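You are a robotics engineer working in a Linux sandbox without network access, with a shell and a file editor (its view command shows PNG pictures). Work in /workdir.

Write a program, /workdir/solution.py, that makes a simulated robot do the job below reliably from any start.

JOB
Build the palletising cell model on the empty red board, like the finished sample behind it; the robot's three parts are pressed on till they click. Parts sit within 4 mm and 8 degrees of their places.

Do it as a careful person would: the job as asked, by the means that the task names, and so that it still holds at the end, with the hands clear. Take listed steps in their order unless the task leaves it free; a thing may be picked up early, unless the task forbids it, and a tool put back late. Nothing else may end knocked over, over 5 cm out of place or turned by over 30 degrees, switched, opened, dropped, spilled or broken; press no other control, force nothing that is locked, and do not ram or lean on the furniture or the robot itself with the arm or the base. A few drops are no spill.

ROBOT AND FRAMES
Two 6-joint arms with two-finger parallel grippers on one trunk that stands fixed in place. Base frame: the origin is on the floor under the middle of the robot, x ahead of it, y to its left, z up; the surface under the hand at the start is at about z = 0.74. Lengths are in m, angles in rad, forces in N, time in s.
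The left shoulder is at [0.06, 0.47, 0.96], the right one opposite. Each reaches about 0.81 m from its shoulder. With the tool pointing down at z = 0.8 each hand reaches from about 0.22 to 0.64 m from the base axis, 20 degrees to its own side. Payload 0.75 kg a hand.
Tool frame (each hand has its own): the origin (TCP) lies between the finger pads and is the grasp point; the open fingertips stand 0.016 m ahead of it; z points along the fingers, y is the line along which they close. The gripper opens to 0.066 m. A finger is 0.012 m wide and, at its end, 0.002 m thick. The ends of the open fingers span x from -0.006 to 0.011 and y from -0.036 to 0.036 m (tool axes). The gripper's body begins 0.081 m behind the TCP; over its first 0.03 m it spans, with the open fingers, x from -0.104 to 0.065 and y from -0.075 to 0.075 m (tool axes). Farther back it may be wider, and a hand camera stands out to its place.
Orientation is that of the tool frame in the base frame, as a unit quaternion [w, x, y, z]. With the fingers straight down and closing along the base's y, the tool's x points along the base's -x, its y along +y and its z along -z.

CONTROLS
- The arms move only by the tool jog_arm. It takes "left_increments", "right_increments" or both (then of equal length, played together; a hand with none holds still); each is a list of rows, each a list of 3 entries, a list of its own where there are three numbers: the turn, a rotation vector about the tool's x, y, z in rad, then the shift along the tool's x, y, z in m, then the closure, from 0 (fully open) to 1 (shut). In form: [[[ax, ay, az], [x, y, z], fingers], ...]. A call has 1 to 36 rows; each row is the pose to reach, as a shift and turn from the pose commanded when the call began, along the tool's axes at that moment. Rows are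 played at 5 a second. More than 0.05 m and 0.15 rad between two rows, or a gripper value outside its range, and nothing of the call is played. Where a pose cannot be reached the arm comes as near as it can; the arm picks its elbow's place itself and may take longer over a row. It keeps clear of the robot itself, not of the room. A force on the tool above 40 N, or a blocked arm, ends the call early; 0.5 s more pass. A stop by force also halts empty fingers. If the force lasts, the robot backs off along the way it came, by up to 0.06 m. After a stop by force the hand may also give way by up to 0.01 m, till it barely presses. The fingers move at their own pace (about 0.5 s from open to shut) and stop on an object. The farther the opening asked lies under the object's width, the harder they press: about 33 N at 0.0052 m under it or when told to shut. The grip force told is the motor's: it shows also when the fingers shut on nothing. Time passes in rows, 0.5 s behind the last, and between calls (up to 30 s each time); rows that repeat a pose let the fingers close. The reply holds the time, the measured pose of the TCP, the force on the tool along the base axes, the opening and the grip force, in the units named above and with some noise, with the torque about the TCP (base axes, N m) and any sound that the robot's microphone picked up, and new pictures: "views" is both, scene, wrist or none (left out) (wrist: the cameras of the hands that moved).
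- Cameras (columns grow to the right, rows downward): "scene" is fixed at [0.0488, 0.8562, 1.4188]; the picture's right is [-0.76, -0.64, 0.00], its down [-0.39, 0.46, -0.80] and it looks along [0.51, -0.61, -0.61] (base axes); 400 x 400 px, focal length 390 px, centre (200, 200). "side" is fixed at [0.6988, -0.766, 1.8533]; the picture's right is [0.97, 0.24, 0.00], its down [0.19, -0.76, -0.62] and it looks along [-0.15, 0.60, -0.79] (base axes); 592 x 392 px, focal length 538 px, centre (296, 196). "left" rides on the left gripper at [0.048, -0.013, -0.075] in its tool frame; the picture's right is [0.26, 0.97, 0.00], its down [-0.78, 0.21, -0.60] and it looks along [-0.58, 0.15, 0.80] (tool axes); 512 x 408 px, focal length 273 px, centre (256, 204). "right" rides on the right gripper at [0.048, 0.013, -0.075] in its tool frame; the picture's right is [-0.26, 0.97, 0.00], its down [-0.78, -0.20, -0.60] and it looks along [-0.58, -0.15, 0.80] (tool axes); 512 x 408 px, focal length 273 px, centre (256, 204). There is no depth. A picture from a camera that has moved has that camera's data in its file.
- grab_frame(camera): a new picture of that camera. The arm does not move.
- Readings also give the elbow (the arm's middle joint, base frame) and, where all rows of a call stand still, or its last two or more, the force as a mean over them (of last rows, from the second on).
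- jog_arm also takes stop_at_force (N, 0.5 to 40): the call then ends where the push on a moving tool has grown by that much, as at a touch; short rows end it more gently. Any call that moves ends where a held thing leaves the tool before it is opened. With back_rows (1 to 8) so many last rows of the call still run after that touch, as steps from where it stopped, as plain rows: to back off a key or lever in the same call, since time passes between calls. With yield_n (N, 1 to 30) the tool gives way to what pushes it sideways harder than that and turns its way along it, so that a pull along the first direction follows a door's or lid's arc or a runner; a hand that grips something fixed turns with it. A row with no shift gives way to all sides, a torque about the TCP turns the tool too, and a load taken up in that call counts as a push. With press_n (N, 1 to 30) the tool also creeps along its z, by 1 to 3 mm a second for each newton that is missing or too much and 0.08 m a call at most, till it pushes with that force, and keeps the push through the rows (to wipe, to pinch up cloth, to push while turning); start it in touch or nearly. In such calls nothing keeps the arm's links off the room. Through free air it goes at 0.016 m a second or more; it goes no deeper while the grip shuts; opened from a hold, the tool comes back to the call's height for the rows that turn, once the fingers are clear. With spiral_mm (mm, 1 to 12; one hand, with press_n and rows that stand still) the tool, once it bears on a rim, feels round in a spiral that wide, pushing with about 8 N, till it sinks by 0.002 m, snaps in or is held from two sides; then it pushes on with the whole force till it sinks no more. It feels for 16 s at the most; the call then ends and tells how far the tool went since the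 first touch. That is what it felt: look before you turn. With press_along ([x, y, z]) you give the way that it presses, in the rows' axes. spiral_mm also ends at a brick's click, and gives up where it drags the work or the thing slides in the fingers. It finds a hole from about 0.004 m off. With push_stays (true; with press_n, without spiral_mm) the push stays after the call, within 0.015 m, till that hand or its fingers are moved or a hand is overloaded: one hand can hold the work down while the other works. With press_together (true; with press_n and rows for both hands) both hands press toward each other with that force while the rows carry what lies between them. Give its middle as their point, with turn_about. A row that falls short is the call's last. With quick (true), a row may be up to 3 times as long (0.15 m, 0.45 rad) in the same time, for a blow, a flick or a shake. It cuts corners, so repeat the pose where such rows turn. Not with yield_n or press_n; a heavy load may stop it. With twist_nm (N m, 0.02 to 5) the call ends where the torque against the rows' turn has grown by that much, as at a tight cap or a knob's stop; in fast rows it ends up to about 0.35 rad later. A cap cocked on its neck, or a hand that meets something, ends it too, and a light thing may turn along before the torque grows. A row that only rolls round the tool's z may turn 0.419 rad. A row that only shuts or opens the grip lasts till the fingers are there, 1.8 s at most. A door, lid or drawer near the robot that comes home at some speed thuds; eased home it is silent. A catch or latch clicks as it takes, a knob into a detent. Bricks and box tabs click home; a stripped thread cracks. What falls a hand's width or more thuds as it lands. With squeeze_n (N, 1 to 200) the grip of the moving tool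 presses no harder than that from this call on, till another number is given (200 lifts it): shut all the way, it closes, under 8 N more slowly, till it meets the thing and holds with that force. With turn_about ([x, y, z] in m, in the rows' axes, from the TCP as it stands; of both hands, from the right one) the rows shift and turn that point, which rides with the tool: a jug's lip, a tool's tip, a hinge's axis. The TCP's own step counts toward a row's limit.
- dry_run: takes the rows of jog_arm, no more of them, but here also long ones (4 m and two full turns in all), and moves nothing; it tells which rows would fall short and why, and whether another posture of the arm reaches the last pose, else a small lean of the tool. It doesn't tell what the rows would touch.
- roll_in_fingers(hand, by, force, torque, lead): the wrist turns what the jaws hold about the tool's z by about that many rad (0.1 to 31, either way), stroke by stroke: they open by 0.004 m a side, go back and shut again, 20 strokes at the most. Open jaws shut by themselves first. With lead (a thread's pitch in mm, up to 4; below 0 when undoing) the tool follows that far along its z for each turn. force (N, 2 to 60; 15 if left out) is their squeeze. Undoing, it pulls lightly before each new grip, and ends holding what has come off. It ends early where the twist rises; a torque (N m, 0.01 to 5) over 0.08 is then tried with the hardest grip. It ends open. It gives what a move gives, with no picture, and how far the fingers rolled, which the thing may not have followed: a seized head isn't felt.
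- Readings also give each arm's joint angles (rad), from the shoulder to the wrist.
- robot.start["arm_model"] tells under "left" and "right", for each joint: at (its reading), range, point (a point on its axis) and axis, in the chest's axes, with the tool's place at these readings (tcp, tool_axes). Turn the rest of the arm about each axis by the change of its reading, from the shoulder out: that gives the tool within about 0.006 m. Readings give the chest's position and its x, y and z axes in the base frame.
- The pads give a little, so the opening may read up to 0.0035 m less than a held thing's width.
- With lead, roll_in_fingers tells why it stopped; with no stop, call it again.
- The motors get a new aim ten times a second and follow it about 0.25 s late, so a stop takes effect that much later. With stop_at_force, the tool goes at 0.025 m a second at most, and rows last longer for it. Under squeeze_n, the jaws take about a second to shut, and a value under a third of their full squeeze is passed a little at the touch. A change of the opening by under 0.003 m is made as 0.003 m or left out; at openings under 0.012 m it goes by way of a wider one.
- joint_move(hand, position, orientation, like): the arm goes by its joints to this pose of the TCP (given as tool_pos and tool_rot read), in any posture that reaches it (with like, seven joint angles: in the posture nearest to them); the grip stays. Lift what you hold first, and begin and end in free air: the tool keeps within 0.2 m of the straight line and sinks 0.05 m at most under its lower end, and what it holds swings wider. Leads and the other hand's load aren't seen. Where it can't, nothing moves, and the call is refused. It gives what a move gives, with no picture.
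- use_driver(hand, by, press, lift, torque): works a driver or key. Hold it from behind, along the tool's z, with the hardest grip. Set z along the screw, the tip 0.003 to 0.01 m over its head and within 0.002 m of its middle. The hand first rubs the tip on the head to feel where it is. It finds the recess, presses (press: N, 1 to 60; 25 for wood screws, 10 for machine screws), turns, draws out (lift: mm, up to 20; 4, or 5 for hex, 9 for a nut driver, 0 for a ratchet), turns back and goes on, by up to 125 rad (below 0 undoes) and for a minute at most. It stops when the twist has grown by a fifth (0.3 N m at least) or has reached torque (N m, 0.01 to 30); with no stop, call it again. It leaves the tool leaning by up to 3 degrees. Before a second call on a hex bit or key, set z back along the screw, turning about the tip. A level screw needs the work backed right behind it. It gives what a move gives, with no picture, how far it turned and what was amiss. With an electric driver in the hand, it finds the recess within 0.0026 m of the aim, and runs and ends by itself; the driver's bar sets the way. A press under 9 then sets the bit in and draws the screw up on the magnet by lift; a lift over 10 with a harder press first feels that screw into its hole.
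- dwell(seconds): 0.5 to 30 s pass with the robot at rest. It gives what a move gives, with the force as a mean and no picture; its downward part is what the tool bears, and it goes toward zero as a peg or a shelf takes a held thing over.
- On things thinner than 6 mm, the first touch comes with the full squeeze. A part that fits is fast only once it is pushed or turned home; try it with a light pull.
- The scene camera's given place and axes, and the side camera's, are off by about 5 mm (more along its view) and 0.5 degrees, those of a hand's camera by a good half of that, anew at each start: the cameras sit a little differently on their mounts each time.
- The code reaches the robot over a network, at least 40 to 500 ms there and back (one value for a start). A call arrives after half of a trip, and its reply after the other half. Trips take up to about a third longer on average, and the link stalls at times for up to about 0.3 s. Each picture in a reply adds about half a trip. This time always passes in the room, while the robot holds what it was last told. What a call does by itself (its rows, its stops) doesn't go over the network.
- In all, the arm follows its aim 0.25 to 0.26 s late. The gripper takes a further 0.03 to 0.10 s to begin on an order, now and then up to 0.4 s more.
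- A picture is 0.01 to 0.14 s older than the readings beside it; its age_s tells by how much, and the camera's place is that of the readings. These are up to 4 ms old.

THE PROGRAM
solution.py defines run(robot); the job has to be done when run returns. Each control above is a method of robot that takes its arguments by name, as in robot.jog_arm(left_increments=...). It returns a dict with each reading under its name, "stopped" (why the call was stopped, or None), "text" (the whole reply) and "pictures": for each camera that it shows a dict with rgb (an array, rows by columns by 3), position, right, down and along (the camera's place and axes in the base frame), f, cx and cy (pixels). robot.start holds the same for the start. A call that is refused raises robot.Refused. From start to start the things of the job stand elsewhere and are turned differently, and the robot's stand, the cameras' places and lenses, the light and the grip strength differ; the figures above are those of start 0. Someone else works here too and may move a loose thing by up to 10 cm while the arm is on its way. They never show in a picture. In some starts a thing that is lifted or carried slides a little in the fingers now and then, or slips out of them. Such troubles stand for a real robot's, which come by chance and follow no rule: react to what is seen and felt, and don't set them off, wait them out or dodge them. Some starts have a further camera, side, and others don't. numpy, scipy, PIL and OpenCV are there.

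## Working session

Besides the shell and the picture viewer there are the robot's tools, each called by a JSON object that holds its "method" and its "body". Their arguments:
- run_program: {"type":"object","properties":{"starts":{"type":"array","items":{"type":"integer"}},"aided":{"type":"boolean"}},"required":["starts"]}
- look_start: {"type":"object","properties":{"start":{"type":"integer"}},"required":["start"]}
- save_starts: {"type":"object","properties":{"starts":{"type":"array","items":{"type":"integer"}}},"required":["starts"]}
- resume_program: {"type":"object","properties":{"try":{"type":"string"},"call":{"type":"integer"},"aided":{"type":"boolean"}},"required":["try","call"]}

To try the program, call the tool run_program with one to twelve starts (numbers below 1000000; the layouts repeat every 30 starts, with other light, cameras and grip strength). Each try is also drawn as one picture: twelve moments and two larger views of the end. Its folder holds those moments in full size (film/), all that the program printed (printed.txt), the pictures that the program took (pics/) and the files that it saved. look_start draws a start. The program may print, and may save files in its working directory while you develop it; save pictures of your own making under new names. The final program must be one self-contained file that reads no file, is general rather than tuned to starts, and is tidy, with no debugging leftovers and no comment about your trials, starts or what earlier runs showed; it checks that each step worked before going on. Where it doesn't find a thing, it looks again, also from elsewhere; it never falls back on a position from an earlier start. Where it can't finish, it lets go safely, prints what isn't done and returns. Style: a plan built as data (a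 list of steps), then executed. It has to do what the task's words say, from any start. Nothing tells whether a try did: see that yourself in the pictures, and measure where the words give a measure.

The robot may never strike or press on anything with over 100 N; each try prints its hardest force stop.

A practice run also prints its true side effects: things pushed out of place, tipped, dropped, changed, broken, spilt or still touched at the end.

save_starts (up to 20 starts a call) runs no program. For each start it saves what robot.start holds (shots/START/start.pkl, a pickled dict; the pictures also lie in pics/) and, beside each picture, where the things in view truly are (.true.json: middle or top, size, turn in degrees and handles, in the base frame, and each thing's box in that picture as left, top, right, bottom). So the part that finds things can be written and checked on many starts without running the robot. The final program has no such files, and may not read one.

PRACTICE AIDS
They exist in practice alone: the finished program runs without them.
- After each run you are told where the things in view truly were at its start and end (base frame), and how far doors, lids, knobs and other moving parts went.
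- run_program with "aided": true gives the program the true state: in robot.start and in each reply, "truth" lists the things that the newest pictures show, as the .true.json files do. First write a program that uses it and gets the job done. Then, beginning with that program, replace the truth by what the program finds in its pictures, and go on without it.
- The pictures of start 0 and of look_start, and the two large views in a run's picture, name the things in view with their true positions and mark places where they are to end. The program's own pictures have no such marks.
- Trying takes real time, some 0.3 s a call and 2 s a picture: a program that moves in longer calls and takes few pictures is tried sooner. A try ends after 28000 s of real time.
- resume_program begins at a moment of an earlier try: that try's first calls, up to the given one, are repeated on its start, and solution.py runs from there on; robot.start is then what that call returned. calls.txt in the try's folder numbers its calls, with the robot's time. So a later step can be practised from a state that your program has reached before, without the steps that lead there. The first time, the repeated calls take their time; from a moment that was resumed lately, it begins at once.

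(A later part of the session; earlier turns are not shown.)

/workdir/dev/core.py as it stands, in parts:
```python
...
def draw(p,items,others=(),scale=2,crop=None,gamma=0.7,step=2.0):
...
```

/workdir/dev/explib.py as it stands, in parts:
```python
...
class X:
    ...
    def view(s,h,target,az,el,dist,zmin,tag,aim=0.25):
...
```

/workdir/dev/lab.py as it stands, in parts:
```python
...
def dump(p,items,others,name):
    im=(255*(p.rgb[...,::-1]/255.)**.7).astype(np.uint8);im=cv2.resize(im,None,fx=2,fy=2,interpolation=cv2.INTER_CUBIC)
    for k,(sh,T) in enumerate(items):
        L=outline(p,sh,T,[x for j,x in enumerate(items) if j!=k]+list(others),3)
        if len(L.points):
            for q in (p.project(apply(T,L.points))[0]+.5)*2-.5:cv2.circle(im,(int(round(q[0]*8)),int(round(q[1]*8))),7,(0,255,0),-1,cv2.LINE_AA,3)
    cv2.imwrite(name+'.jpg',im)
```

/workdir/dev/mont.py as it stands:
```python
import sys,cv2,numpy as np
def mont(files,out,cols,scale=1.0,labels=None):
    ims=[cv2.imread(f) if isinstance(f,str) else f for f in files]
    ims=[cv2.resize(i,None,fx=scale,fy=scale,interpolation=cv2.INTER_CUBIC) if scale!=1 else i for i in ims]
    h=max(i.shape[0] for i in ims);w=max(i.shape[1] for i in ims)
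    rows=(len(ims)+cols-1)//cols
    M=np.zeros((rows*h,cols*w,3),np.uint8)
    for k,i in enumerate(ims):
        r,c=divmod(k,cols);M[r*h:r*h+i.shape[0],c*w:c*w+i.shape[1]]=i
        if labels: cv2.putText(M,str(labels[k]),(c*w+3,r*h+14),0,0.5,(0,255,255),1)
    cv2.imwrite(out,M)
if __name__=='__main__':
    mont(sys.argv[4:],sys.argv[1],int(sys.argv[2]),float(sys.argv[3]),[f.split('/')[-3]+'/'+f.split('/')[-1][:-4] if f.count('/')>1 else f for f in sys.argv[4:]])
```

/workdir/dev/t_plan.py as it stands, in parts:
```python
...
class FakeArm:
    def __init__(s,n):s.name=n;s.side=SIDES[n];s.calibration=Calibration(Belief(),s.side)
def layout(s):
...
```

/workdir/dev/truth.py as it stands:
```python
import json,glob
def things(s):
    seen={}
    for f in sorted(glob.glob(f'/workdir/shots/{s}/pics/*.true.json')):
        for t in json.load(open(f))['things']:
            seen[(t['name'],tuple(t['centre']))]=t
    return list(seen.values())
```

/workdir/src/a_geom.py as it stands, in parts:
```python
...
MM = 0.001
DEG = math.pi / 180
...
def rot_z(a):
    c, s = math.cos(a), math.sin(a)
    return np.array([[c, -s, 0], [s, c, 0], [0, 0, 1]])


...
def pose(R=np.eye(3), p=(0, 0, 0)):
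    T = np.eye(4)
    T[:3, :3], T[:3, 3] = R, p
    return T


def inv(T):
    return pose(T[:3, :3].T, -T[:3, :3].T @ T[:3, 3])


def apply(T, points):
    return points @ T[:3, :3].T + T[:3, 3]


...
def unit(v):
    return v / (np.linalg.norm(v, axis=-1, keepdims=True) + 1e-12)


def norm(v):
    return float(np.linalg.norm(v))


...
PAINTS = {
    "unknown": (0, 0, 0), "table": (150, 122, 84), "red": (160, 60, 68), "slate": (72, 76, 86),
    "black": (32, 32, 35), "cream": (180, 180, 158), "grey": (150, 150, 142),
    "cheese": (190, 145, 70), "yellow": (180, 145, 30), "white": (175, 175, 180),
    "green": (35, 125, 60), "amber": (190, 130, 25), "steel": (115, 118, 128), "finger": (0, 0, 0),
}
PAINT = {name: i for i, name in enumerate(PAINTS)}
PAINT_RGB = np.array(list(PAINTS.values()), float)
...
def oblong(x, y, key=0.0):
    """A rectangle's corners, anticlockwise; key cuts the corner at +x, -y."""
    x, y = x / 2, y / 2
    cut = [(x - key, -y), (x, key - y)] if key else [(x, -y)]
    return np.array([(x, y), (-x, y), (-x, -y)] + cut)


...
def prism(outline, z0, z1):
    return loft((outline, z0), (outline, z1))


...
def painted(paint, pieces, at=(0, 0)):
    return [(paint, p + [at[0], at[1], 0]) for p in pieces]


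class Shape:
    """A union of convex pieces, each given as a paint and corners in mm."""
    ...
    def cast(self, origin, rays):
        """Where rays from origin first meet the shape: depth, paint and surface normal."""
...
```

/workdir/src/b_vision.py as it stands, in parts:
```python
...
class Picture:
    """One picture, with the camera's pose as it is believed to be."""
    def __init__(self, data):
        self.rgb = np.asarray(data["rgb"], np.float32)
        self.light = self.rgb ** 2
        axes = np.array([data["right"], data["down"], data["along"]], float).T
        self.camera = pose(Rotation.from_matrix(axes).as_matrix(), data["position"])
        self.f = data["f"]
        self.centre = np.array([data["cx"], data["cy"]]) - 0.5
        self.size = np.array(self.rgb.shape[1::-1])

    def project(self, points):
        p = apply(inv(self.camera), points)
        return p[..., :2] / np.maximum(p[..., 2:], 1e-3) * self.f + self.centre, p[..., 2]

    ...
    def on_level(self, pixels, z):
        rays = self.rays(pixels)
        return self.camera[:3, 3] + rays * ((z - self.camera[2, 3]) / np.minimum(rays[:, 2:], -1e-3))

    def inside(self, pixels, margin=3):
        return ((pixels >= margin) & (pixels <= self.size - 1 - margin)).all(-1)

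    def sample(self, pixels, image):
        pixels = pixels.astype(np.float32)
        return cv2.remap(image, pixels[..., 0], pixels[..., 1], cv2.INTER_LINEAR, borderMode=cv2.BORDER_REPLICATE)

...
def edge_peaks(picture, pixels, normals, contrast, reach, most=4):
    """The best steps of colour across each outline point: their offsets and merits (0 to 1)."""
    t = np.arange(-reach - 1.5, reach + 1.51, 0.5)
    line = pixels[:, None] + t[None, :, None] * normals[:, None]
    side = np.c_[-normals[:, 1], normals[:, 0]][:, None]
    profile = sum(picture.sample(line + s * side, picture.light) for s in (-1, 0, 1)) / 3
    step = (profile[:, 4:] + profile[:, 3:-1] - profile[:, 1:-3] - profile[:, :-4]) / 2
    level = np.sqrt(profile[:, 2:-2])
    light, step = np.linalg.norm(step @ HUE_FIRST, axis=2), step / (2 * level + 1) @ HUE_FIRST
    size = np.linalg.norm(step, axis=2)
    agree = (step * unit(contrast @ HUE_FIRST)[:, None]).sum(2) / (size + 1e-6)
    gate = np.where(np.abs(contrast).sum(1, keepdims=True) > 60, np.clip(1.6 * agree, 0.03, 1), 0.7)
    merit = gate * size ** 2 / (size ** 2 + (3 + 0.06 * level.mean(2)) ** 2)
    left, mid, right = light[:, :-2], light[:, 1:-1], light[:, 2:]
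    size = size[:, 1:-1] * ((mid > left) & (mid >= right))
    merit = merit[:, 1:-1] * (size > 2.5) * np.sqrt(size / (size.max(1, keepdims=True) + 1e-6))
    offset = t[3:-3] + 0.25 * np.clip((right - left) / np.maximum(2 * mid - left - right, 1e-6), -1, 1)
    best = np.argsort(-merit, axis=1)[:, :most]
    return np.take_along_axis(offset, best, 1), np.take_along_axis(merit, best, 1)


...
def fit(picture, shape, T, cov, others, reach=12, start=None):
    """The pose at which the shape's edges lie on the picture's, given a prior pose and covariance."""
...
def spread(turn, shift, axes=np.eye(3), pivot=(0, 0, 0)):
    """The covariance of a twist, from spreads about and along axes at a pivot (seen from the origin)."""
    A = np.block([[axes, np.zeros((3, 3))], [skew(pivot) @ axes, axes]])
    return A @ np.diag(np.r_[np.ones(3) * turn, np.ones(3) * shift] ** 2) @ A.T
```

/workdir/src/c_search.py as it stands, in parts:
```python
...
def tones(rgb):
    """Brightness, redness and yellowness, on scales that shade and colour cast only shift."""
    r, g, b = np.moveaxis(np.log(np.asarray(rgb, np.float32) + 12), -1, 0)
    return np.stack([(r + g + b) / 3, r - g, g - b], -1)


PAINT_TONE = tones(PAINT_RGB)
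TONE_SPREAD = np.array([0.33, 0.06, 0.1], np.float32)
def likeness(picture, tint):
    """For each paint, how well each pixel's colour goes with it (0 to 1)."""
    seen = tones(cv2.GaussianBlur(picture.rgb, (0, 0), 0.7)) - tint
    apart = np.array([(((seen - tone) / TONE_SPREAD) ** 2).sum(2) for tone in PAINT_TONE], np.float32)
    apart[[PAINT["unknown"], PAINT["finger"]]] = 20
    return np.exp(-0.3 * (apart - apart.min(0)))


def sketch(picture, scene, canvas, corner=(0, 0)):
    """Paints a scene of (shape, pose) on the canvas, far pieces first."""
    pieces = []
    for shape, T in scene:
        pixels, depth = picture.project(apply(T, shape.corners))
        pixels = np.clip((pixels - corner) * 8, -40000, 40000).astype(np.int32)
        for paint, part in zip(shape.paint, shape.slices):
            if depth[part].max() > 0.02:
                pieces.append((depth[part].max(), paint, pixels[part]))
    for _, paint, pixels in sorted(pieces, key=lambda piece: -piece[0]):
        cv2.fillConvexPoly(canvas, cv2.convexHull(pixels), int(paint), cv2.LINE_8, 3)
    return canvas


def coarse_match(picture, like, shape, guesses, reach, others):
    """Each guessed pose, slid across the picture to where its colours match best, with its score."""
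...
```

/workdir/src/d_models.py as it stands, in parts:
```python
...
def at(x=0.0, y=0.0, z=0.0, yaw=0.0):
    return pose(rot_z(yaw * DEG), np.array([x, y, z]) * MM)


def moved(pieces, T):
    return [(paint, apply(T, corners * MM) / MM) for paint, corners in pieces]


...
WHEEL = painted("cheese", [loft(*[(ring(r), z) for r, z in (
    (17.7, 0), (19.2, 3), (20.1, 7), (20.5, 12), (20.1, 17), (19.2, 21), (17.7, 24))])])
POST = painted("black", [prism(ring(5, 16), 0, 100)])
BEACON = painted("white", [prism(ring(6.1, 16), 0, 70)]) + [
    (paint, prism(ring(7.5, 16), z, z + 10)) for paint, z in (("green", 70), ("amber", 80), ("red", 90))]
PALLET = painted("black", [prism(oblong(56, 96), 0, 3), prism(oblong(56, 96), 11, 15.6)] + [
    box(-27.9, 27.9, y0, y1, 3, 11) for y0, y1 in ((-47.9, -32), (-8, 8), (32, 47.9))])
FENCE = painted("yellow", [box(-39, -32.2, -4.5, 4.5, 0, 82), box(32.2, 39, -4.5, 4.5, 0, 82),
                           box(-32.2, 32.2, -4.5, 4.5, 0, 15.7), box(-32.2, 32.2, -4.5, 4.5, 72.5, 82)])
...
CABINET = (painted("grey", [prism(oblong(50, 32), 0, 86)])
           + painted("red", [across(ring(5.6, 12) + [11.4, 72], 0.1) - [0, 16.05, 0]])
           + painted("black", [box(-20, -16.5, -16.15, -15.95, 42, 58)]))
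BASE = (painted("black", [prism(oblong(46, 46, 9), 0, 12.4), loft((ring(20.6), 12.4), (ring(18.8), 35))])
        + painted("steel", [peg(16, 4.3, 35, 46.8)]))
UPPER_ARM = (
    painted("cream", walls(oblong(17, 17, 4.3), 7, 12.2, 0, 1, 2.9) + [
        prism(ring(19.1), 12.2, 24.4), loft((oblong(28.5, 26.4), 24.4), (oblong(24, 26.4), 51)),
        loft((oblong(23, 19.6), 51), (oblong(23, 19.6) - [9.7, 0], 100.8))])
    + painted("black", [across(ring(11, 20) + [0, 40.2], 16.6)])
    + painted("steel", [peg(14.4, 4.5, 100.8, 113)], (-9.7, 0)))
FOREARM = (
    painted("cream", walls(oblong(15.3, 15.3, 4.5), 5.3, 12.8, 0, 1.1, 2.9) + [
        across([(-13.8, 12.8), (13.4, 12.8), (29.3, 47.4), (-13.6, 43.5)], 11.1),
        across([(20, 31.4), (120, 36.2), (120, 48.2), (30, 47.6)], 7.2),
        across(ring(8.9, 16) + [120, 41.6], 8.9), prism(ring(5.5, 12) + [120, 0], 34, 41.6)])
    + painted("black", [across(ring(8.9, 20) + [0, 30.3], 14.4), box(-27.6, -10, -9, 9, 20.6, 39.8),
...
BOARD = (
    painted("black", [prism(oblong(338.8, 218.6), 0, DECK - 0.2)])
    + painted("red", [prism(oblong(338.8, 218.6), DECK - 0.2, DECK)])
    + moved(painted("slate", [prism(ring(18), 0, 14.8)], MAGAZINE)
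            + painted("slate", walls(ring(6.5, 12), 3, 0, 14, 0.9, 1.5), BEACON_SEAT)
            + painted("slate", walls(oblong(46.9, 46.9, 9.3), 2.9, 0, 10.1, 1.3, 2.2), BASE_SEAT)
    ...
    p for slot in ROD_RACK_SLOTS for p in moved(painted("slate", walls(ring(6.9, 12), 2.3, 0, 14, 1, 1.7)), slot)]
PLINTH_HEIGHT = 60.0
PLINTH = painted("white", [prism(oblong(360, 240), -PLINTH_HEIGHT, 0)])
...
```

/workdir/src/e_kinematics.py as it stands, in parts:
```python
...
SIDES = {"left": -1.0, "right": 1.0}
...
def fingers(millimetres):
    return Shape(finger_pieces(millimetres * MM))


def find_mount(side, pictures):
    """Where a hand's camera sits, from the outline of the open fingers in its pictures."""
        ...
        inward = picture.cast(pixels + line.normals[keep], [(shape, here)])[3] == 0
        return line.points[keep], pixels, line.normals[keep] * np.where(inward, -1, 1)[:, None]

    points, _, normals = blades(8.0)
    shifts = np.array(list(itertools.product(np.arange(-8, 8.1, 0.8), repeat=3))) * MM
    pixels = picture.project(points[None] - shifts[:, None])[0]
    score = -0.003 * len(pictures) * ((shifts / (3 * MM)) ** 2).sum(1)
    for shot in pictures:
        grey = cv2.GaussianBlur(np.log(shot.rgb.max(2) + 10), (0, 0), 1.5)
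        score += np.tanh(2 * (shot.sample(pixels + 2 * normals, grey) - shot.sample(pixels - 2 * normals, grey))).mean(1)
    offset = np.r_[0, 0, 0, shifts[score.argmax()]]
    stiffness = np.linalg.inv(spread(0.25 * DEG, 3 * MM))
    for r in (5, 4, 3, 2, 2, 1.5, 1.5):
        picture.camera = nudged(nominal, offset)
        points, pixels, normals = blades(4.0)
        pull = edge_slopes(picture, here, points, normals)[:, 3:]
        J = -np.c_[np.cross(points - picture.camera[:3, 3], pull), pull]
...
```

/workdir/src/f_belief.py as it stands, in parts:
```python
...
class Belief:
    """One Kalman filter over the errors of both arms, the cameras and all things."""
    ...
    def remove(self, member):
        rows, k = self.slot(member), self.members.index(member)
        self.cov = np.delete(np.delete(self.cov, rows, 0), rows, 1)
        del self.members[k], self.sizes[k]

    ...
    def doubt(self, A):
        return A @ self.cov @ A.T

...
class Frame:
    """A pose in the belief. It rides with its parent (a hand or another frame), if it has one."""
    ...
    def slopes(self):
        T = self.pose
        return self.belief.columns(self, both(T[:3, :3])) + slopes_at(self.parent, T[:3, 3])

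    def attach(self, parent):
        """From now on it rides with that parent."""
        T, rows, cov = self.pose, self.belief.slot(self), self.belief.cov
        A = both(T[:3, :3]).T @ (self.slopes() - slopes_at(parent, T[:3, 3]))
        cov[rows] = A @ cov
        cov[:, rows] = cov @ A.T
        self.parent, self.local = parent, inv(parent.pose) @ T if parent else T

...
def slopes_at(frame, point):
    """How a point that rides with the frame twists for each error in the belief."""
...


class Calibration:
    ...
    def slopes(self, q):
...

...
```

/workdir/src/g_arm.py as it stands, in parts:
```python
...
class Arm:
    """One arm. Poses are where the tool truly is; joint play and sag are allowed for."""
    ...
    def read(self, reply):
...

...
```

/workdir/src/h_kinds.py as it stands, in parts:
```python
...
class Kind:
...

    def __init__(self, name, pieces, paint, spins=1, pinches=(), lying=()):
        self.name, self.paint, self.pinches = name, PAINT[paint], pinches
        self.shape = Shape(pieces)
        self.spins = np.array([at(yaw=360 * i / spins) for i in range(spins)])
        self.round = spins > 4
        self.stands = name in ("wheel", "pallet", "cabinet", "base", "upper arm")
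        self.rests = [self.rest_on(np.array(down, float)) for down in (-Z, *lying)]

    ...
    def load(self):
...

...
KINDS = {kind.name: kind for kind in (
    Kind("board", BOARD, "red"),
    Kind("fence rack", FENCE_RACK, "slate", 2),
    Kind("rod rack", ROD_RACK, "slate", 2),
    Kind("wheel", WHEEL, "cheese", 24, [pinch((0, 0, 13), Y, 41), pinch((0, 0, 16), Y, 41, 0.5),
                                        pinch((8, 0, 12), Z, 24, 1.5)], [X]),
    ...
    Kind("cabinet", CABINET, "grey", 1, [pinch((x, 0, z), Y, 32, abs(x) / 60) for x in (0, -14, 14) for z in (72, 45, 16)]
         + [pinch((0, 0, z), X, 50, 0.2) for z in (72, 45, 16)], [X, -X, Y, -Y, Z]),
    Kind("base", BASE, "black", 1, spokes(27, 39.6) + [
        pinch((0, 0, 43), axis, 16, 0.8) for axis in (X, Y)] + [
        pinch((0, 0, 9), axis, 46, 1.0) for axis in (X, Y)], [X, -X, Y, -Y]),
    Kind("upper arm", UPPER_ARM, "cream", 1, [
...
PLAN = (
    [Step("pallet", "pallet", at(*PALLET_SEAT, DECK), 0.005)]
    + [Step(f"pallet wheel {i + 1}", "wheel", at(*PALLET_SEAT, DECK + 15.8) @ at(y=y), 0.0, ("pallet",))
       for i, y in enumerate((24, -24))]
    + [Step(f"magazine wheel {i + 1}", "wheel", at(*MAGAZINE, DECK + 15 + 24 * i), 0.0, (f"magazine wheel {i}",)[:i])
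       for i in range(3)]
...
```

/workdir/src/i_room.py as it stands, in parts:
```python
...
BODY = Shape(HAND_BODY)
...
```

```bash
cd /workdir; export OMP_NUM_THREADS=1 OPENBLAS_NUM_THREADS=1
python - <<'E'
s=open('src/b_vision.py').read()
s=s.replace('''        self.rgb = np.asarray(data["rgb"], np.float32)
        self.light = self.rgb ** 2
''','''        self.rgb = np.asarray(data["rgb"], np.uint8)
''')
s=s.replace('''    profile = sum(picture.sample(line + s * side, picture.light) for s in (-1, 0, 1)) / 3
''','''    squared = np.square(picture.rgb, dtype=np.float32)
    profile = sum(picture.sample(line + s * side, squared) for s in (-1, 0, 1)) / 3
''')
open('src/b_vision.py','w').write(s)
s=open('src/e_kinematics.py').read()
s=s.replace("np.log(shot.rgb.max(2) + 10)","np.log(shot.rgb.max(2) + np.float32(10))")
open('src/e_kinematics.py','w').write(s)
s=open('src/c_search.py').read()
s=s.replace("cv2.GaussianBlur(picture.rgb, (0, 0), 0.7)","cv2.GaussianBlur(np.float32(picture.rgb), (0, 0), 0.7)")
open('src/c_search.py','w').write(s)
E
cat > src/k_world.py <<'E'


# ---------------------------------------------------------------- the things on the table, as seen

class Thing(Frame):
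    def __init__(self, belief, kind, T, cov, parent=None):
        super().__init__(belief, T, cov, parent)
        self.kind = kind
        self.evidence = np.zeros(len(kind.look_alikes))


class View(Frame):
    """A picture, with the pose that its camera had and the hands that may show in it."""

    def __init__(self, picture, camera, arms):
        super().__init__(camera.belief, camera.pose, np.zeros((6, 6)), camera)
        self.attach(None)
        self.picture, self.arm = picture, camera.parent
        picture.camera = self.local
        self.hands = [(shape, inv(self.local) @ arm.pose) for arm in arms
                      for shape in (fingers(round(arm.width / MM)), BODY)[:1 if arm is self.arm else 2]]

    def correct(self, change):
        super().correct(change)
        self.picture.camera = self.local

    def hands_shown(self):
        return [(shape, self.local @ T) for shape, T in self.hands]


class World:
    """Takes pictures, and keeps the things' poses in step with them."""

    def __init__(self, robot):
        self.robot, self.belief, self.things, self.views = robot, Belief(), [], []
        self.arms = [Arm(robot, name, self.belief) for name in SIDES]
        self.cameras = {}

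    def mount_camera(self, arm, pictures):
        mount = find_mount(arm.side, pictures)
        self.cameras[arm] = Frame(self.belief, arm.pose @ mount, spread(0.15 * DEG, 0.3 * MM), arm)

    def keep(self, picture, camera):
        self.views.append(View(picture, camera, self.arms))
        if len(self.views) > 12:
            self.belief.remove(self.views.pop(0))
        return self.views[-1]

    def look(self, arm):
        return self.keep(arm.look(), self.cameras[arm])

    def look_from_afar(self):
        picture = Picture(self.robot.grab_frame(camera="scene")["pictures"]["scene"])
        if "scene" not in self.cameras:
            self.cameras["scene"] = Frame(self.belief, picture.camera, spread(0.4 * DEG, 5 * MM))
        return self.keep(picture, self.cameras["scene"])

    def scene(self, but=()):
        return [(thing.kind.shape, thing.pose) for thing in self.things if thing not in but]

    def slopes_in(self, view, thing):
        return thing.slopes() - slopes_at(view, thing.pose[:3, 3])

    def match(self, thing, view, slack=None, start=None, reach=6):
        """Fits the thing to the picture, within what is known and the slack."""
        T, shape = thing.pose, thing.kind.shape
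        cov = 2 * self.belief.doubt(self.slopes_in(view, thing)) + (spread(0.2 * DEG, 0.3 * MM) if slack is None else slack)
        others = in_the_way(view.picture, shape, T, self.scene([thing]) + view.hands_shown())
        return fit(view.picture, shape, T, cov, others, reach, start)

    def learn(self, thing, view, match):
        self.belief.learn(self.slopes_in(view, thing), match.info, match.pull)


def in_the_way(picture, shape, T, scene):
    """Those of the scene that may lie before or behind the shape in the picture."""
    def cone(shape, T):
        to = apply(T, shape.middle) - picture.camera[:3, 3]
        return unit(to), math.asin(shape.radius / norm(to)) if shape.radius < norm(to) else math.pi

    way, width = cone(shape, T)
    cones = [cone(*other) for other in scene]
    return [other for other, (w, a) in zip(scene, cones) if math.acos(min(1, w @ way)) < a + width + 0.1]
E
python - <<'E'
s=open('/workdir/src/h_kinds.py').read()
s=s.replace("spins=1, pinches=(), lying=()):","spins=1, pinches=(), lying=(), look_alikes=1):")
s=s.replace("        self.round = spins > 4\n","        self.look_alikes = [at(yaw=360 * i / look_alikes) for i in range(look_alikes)]\n        self.round = spins > 4\n")
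s=s.replace("[X, -X, Y, -Y, Z]),","[X, -X, Y, -Y, Z], 2),").replace("for axis in (X, Y)], [X, -X, Y, -Y]),","for axis in (X, Y)], [X, -X, Y, -Y], 4),")
open('/workdir/src/h_kinds.py','w').write(s)
E
cat > dev/replay.py <<'E'
exec(open('/workdir/dev/core.py').read())
import json,re
STARTS=[30,32,33,35,36,41,44,46,52,54,59]
class Fake:
    def __init__(s,st):s.start=st;s.reply=None
    def grab_frame(s,camera):return s.reply
def survey(s):
    st,G=pickle.load(open(f'/workdir/runs/018_start{s}/survey.pkl','rb'));rb=Fake(st);w=World(rb)
    for a in w.arms:
        w.mount_camera(a,[Picture(st['pictures'][a.name])]+[Picture(r['pictures'][h]) for h,r,_ in G if h==a.name][:1])
    for h,r,state in G:
        for a in w.arms:a.read(state)
        rb.reply=r
        w.look_from_afar() if h=='scene' else w.look([a for a in w.arms if a.name==h][0])
    return w
NAMES={'model wheel':'wheel','magazine post':'post','model beacon':'beacon','model pallet':'pallet','model fence':'fence','model cabinet':'cabinet','robot base':'base','model board':'board'}
def truth(s):
    from truth import things
    return [(NAMES[t['name']],pose(rot_z(t['yaw']*DEG),[*t['centre'][:2],t['foot_top_z'][0]])) for t in things(s%30) if t['name'] in NAMES]
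E
cat > /tmp/a.py <<'E'
exec(open('dev/replay.py').read())
ims=[]
for s in STARTS[:10]:
    w=survey(s);ims.append((255*(w.views[0].picture.rgb[...,::-1]/255.)**.8).astype(np.uint8))
mont(ims,'view/a.png',5,1.0,STARTS)
E
python /tmp/a.py && ls -la view/a.png
```

```text
-rw-r--r-- 1 agent agent 2586314 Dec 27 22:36 view/a.png
```

View /workdir/view/a.png

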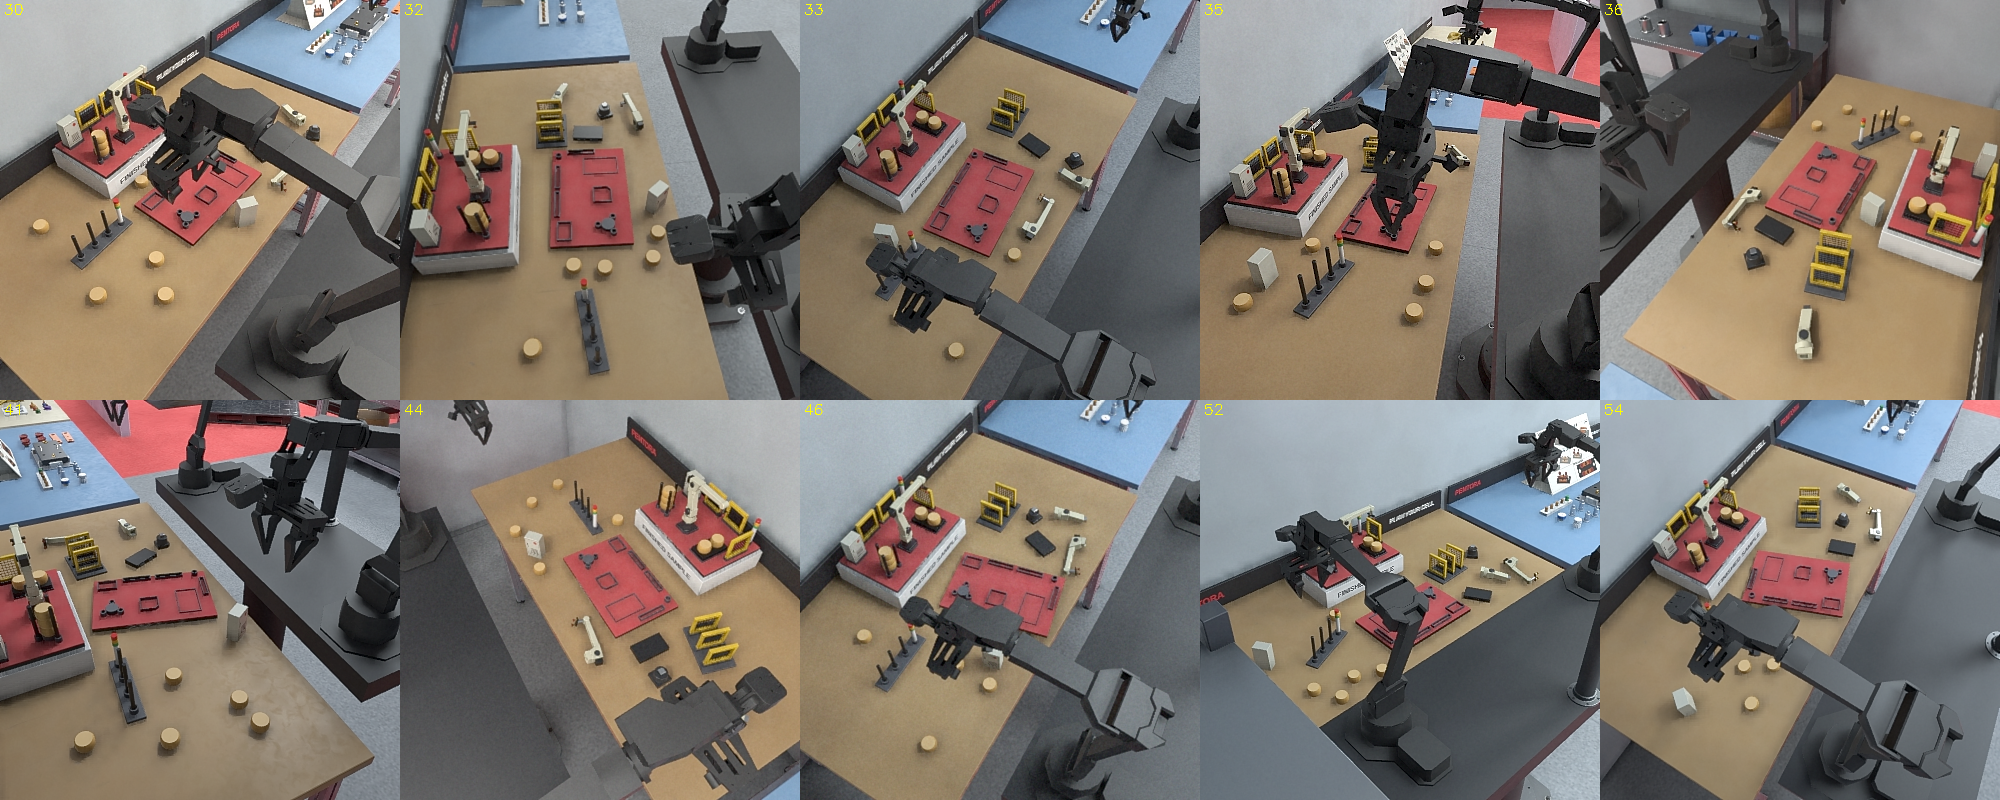

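```bash
cd /workdir; export OMP_NUM_THREADS=1 OPENBLAS_NUM_THREADS=1
cat > dev/t_paint.py <<'E'
exec(open('/workdir/dev/replay.py').read())
from t_plan import layout
import collections
def sample_pieces(h=60,a=360,b=240):
    P={'wheel':WHEEL,'post':POST,'beacon':BEACON,'pallet':PALLET,'fence':FENCE,'cabinet':CABINET,'base':BASE,'upper arm':UPPER_ARM,'forearm':FOREARM}
    return BOARD+[p for st in PLAN for p in moved(P[st.kind],st.seat)]+painted('white',[prism(oblong(a,b),-h,0)])
SA=Shape(sample_pieces());acc=collections.defaultdict(list);ims=[];keep=[]
for s in STARTS:
    t0=time.time();w=survey(s);L,B,_=layout(s%30);L=L[:-2]
    w.things=[Thing(w.belief,KINDS[k],T,spread([.002,.002,.01],[.0006,.0006,.0003])) for k,T in L];bd=[t for t in w.things if t.kind.name=='board'][0]
    for v in w.views[1:]:
        p=v.picture;like=likeness(p,np.zeros(3,np.float32))
        for t in [bd]+[t for t in w.things if t is not bd]:
            px=p.project(apply(t.pose,t.kind.shape.middle[None]))[0]
            if not p.inside(px,-20 if t is bd else 10)[0]:continue
            st=None;big=np.trace(w.belief.doubt(w.slopes_in(v,t))[3:,3:])>.006**2
            if big:
                if t is not bd:continue
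                c=coarse_match(p,like,t.kind.shape,[t.pose@at(yaw=x) for x in(-4,0,4)],40,v.hands_shown());st=c[0][2]
            m=w.match(t,v,start=st,reach=24 if big else 6)
            if m.share>.45 and m.count>(300 if big else 15):w.learn(t,v,m)
    best=None
    for v in (w.views[2],w.views[6]):
        p=v.picture;like=likeness(p,np.zeros(3,np.float32));T=pose(rot_z(-90*DEG),(.83,B[1,3],.8))
        c=coarse_match(p,like,SA,[T@at(yaw=x) for x in(-6,0,6)],70,v.hands_shown()+w.scene())
        m=fit(p,SA,c[0][2],spread([.5*DEG,.5*DEG,3*DEG],.02),v.hands_shown()+w.scene(),24)
        print(s,'sample',round(m.share,2),m.pose[:3,3].round(3)*1000,round(math.degrees(math.atan2(m.pose[1,0],m.pose[0,0]))),end=' | ')
        if best is None or m.share>best[0].share:best=m,v
        keep.append((p,m.pose,v.hands_shown()+w.scene(),m.share))
    print(round(time.time()-t0))
    if len(ims)<3:ims.append(draw(best[1].picture,[(SA,best[0].pose)],best[1].hands_shown(),2,crop=330))
    for v in w.views[1:]:
        p=v.picture;g=np.stack(np.meshgrid(np.arange(0,512,2),np.arange(0,408,2)),-1).reshape(-1,2).astype(float)
        d,pa,n,ix=p.cast(g,w.scene()+v.hands_shown()+[(SA,best[0].pose)]);pa=pa.reshape(204,256);W=p.on_level(g,.74).reshape(204,256,3);tn=tones(cv2.GaussianBlur(np.float32(p.rgb),(0,0),.7))[::2,::2]
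        tab=(pa==1)&(W[...,0]>.3)&(W[...,0]<.9)&(np.abs(W[...,1])<.6);t0=np.median(tn[tab],0);acc['tint'].append(t0[None])
        for k,name in enumerate(PAINTS):
            M=cv2.erode(np.uint8(tab if k==1 else pa==k),np.ones((2,2) if name in('yellow','green','amber','steel') else(3,3),np.uint8))>0
            if k and M.any():x=tn[M]-t0;acc[name].append(x[np.random.permutation(len(x))[:100]])
for k,v in acc.items():
    v=np.vstack(v);q=np.percentile(v,[5,16,50,84,95],0);print(f'{k:7}',len(v),q[:,0],q[:,1],q[:,2])
mont(ims,'view/a.png',3);pickle.dump([k for k in keep if k[3]>.4],open('/tmp/sample.pkl','wb'))
E
sed -i 's/Calibration(Belief(),s.side)/Calibration(Belief(),s.side)/' dev/t_plan.py; python dev/t_paint.py; ls -la view/a.png
```

```text
30 sample 0.58 [823. 202. 816.] -90 | 30 sample 0.6 [827. 196. 812.] -90 | 4
32 sample 0.56 [830.  50. 810.] -90 | 32 sample 0.61 [826.  46. 813.] -90 | 4
33 sample 0.55 [828.   1. 811.] -90 | 33 sample 0.56 [830.  -0. 809.] -90 | 4
35 sample 0.56 [828.   0. 811.] -90 | 35 sample 0.6 [829.  -1. 811.] -90 | 4
36 sample 0.54 [828.   1. 811.] -90 | 36 sample 0.58 [829.  -0. 811.] -90 | 4
41 sample 0.57 [778.  51. 813.] -90 | 41 sample 0.61 [777.  47. 813.] -90 | 4
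44 sample 0.57 [880. 101. 810.] -90 | 44 sample 0.56 [875.  95. 813.] -90 | 4
46 sample 0.57 [830. 100. 811.] -90 | 46 sample 0.58 [827.  95. 813.] -90 | 4
52 sample 0.52 [777.  52. 814.] -90 | 52 sample 0.61 [777.  47. 814.] -90 | 4
54 sample 0.57 [778.  51. 812.] -90 | 54 sample 0.59 [777.  47. 813.] -90 | 3
59 sample 0.54 [829. 100. 810.] -90 | 59 sample 0.6 [826.  96. 813.] -90 | 3
tint    88 [4.67 4.72 4.82 4.9  4.96] [0.14 0.15 0.19 0.21 0.24] [0.25 0.29 0.3  0.34 0.35]
table   8800 [-0.31 -0.12  0.    0.09  0.17] [-0.06 -0.02  0.    0.01  0.02] [-0.12 -0.03  0.    0.02  0.03]
red     7525 [-0.64 -0.36 -0.21 -0.13 -0.08] [0.57 0.61 0.65 0.68 0.7 ] [-0.36 -0.35 -0.34 -0.33 -0.31]
slate   8502 [-1.06 -0.8  -0.54 -0.38 -0.25] [-0.22 -0.22 -0.2  -0.16 -0.04] [-0.38 -0.37 -0.36 -0.33 -0.28]
black   8345 [-1.41 -1.2  -0.93 -0.65 -0.22] [-0.22 -0.21 -0.16  0.03  0.29] [-0.37 -0.35 -0.32 -0.2  -0.06]
grey    5172 [-0.33 -0.13  0.22  0.43  0.49] [-0.21 -0.2  -0.17 -0.12 -0.08] [-0.25 -0.25 -0.22 -0.19 -0.16]
yellow  6017 [-0.89 -0.64 -0.25  0.03  0.13] [-0.03 -0.02  0.    0.05  0.09] [0.26 0.47 0.76 0.95 1.08]
white   7559 [-0.27 -0.15  0.34  0.47  0.54] [-0.2  -0.19 -0.17 -0.15 -0.13] [-0.31 -0.31 -0.29 -0.27 -0.24]
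steel   1326 [-1.1  -0.58 -0.21  0.13  0.45] [-0.24 -0.22 -0.2  -0.15 -0.09] [-0.36 -0.35 -0.33 -0.29 -0.23]
finger  8800 [-1.41 -1.29 -1.07 -0.71  0.11] [-0.23 -0.2  -0.15 -0.08 -0.  ] [-0.36 -0.34 -0.3  -0.26 -0.22]
cream   2602 [-0.34 -0.07  0.31  0.44  0.51] [-0.18 -0.16 -0.15 -0.1  -0.03] [-0.19 -0.18 -0.17 -0.14 -0.13]
cheese  7204 [-0.46 -0.18  0.2   0.33  0.38] [-0.03 -0.02  0.01  0.09  0.12] [-0.    0.03  0.08  0.27  0.3 ]
green   202 [-0.57 -0.44 -0.27 -0.11 -0.  ] [-0.93 -0.8  -0.48 -0.19 -0.03] [-0.05  0.13  0.32  0.41  0.46]
amber   194 [-0.64 -0.36 -0.13  0.02  0.12] [-0.05  0.1   0.15  0.23  0.33] [-0.01  0.31  0.56  0.84  0.96]
-rw-r--r-- 1 agent agent 1571929 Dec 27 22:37 view/a.png
```

View /workdir/view/a.png

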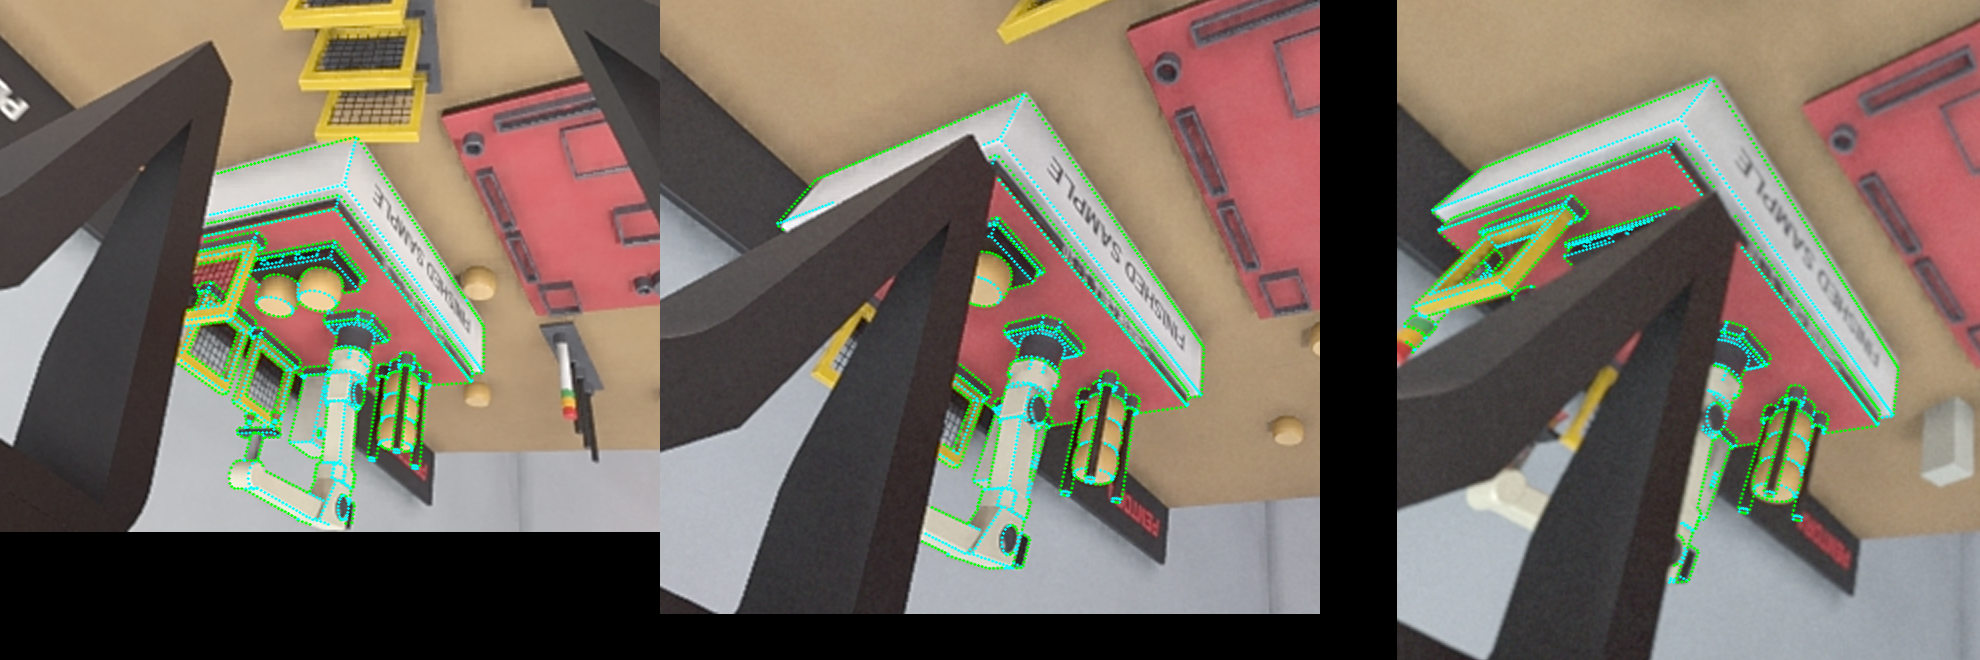

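```bash
cd /workdir; export OMP_NUM_THREADS=1 OPENBLAS_NUM_THREADS=1
python - <<'E'
s=open('src/c_search.py').read()
a=s.index('PAINT_TONE = ');b=s.index('def sketch')
s=s[:a]+'''TABLE_TONE = np.array([4.82, 0.19, 0.3], np.float32)
SHADES = {
    "table": ((0.05, 0, 0), (-0.7, 0, -0.03), 1), "red": ((-0.08, 0.65, -0.33), (-0.8, 0.58, -0.33), 2),
    "slate": ((-0.25, -0.21, -0.36), (-0.85, -0.19, -0.35), 1.2), "black": ((-0.7, -0.2, -0.34), (-1.6, -0.13, -0.29), 1.4),
    "cream": ((0.5, -0.16, -0.17), (-0.3, -0.11, -0.15), 1), "grey": ((0.48, -0.19, -0.24), (-0.35, -0.14, -0.19), 1),
    "cheese": ((0.34, -0.01, 0.06), (-0.35, 0.12, 0.3), 1.2), "yellow": ((0.1, -0.01, 0.72), (-0.85, 0.03, 0.85), 2.5),
    "white": ((0.55, -0.18, -0.3), (-0.2, -0.16, -0.27), 1), "green": ((0, -0.75, 0.35), (-0.5, -0.7, 0.3), 3),
    "amber": ((0.1, 0.17, 0.7), (-0.4, 0.25, 0.8), 2), "steel": ((0.4, -0.2, -0.33), (-0.5, -0.19, -0.33), 1.2),
}
TONE_SPREAD = np.array([0.09, 0.03, 0.04], np.float32)


def table_tones(seen):
    """The tone that the bare table has, or would have, at each pixel."""
    small = cv2.resize(seen, (64, 51), interpolation=cv2.INTER_AREA)
    field = np.broadcast_to(TABLE_TONE, small.shape)
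    for blur, allowed in ((30, (0.25, 0.06, 0.07)), (7, (0.18, 0.03, 0.035)), (4, (0.09, 0.025, 0.03))):
        weight = np.exp(-0.5 * (((small - field) / np.float32(allowed)) ** 2).sum(2, keepdims=True))
        total = cv2.GaussianBlur(weight, (0, 0), blur)[..., None] + 0.02
        field = field + cv2.GaussianBlur(weight * (small - field), (0, 0), blur) / total
    return cv2.resize(field, seen.shape[1::-1])


@functools.lru_cache(maxsize=1)
def likeness(picture):
    """For each paint, how well each pixel's colour goes with it (0 to 1), between its lit and shaded tone."""
    seen = tones(cv2.GaussianBlur(np.float32(picture.rgb), (0, 0), 0.7))
    seen -= table_tones(seen)
    apart = np.full((len(PAINTS), *seen.shape[:2]), 1e4, np.float32)
    for paint, (lit, shaded, wider) in SHADES.items():
        scale = 1 / (TONE_SPREAD * np.float32([1, wider, wider ** 1.5]))
        off, span = (seen - np.float32(lit)) * scale, np.float32(np.subtract(shaded, lit)) * scale
        along = off @ span / (span @ span)
        apart[PAINT[paint]] = np.einsum("ijk,ijk->ij", off, off) - (span @ span) * (along ** 2 - (along - np.clip(along, 0, 1)) ** 2)
    apart = np.sqrt(np.maximum(apart, 0) + 1)
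    return np.exp(apart.min(0) - apart)


'''+s[b:]
open('src/c_search.py','w').write(s)
s=open('src/d_models.py').read()
s=s.replace("PLINTH_HEIGHT = 60.0","PLINTH_HEIGHT = 70.0")
open('src/d_models.py','w').write(s)
E
cat > /tmp/a.py <<'E'
exec(open('dev/replay.py').read())
ims=[]
col=PAINT_RGB.copy();col[PAINT['cheese']]=(255,200,0);col[PAINT['yellow']]=(255,255,0);col[PAINT['table']]=(110,90,70);col[PAINT['cream']]=(200,255,200);col[PAINT['grey']]=(255,150,255);col[PAINT['white']]=255;col[PAINT['slate']]=(60,60,160);col[PAINT['steel']]=(0,200,255)
for s,i in((30,3),(35,7),(44,2),(46,7),(54,3),(59,6),(36,8),(41,4)):
    w=survey(s);p=w.views[i].picture;t=time.time();l=likeness(p);print(time.time()-t);ims.append(col[l.argmax(0)][...,::-1].astype(np.uint8))
mont(ims,'view/a.png',4,.9)
E
python /tmp/a.py | tail -1 && ls -la view/a.png
```

```text
0.05432534217834473
-rw-r--r-- 1 agent agent 536542 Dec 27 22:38 view/a.png
```

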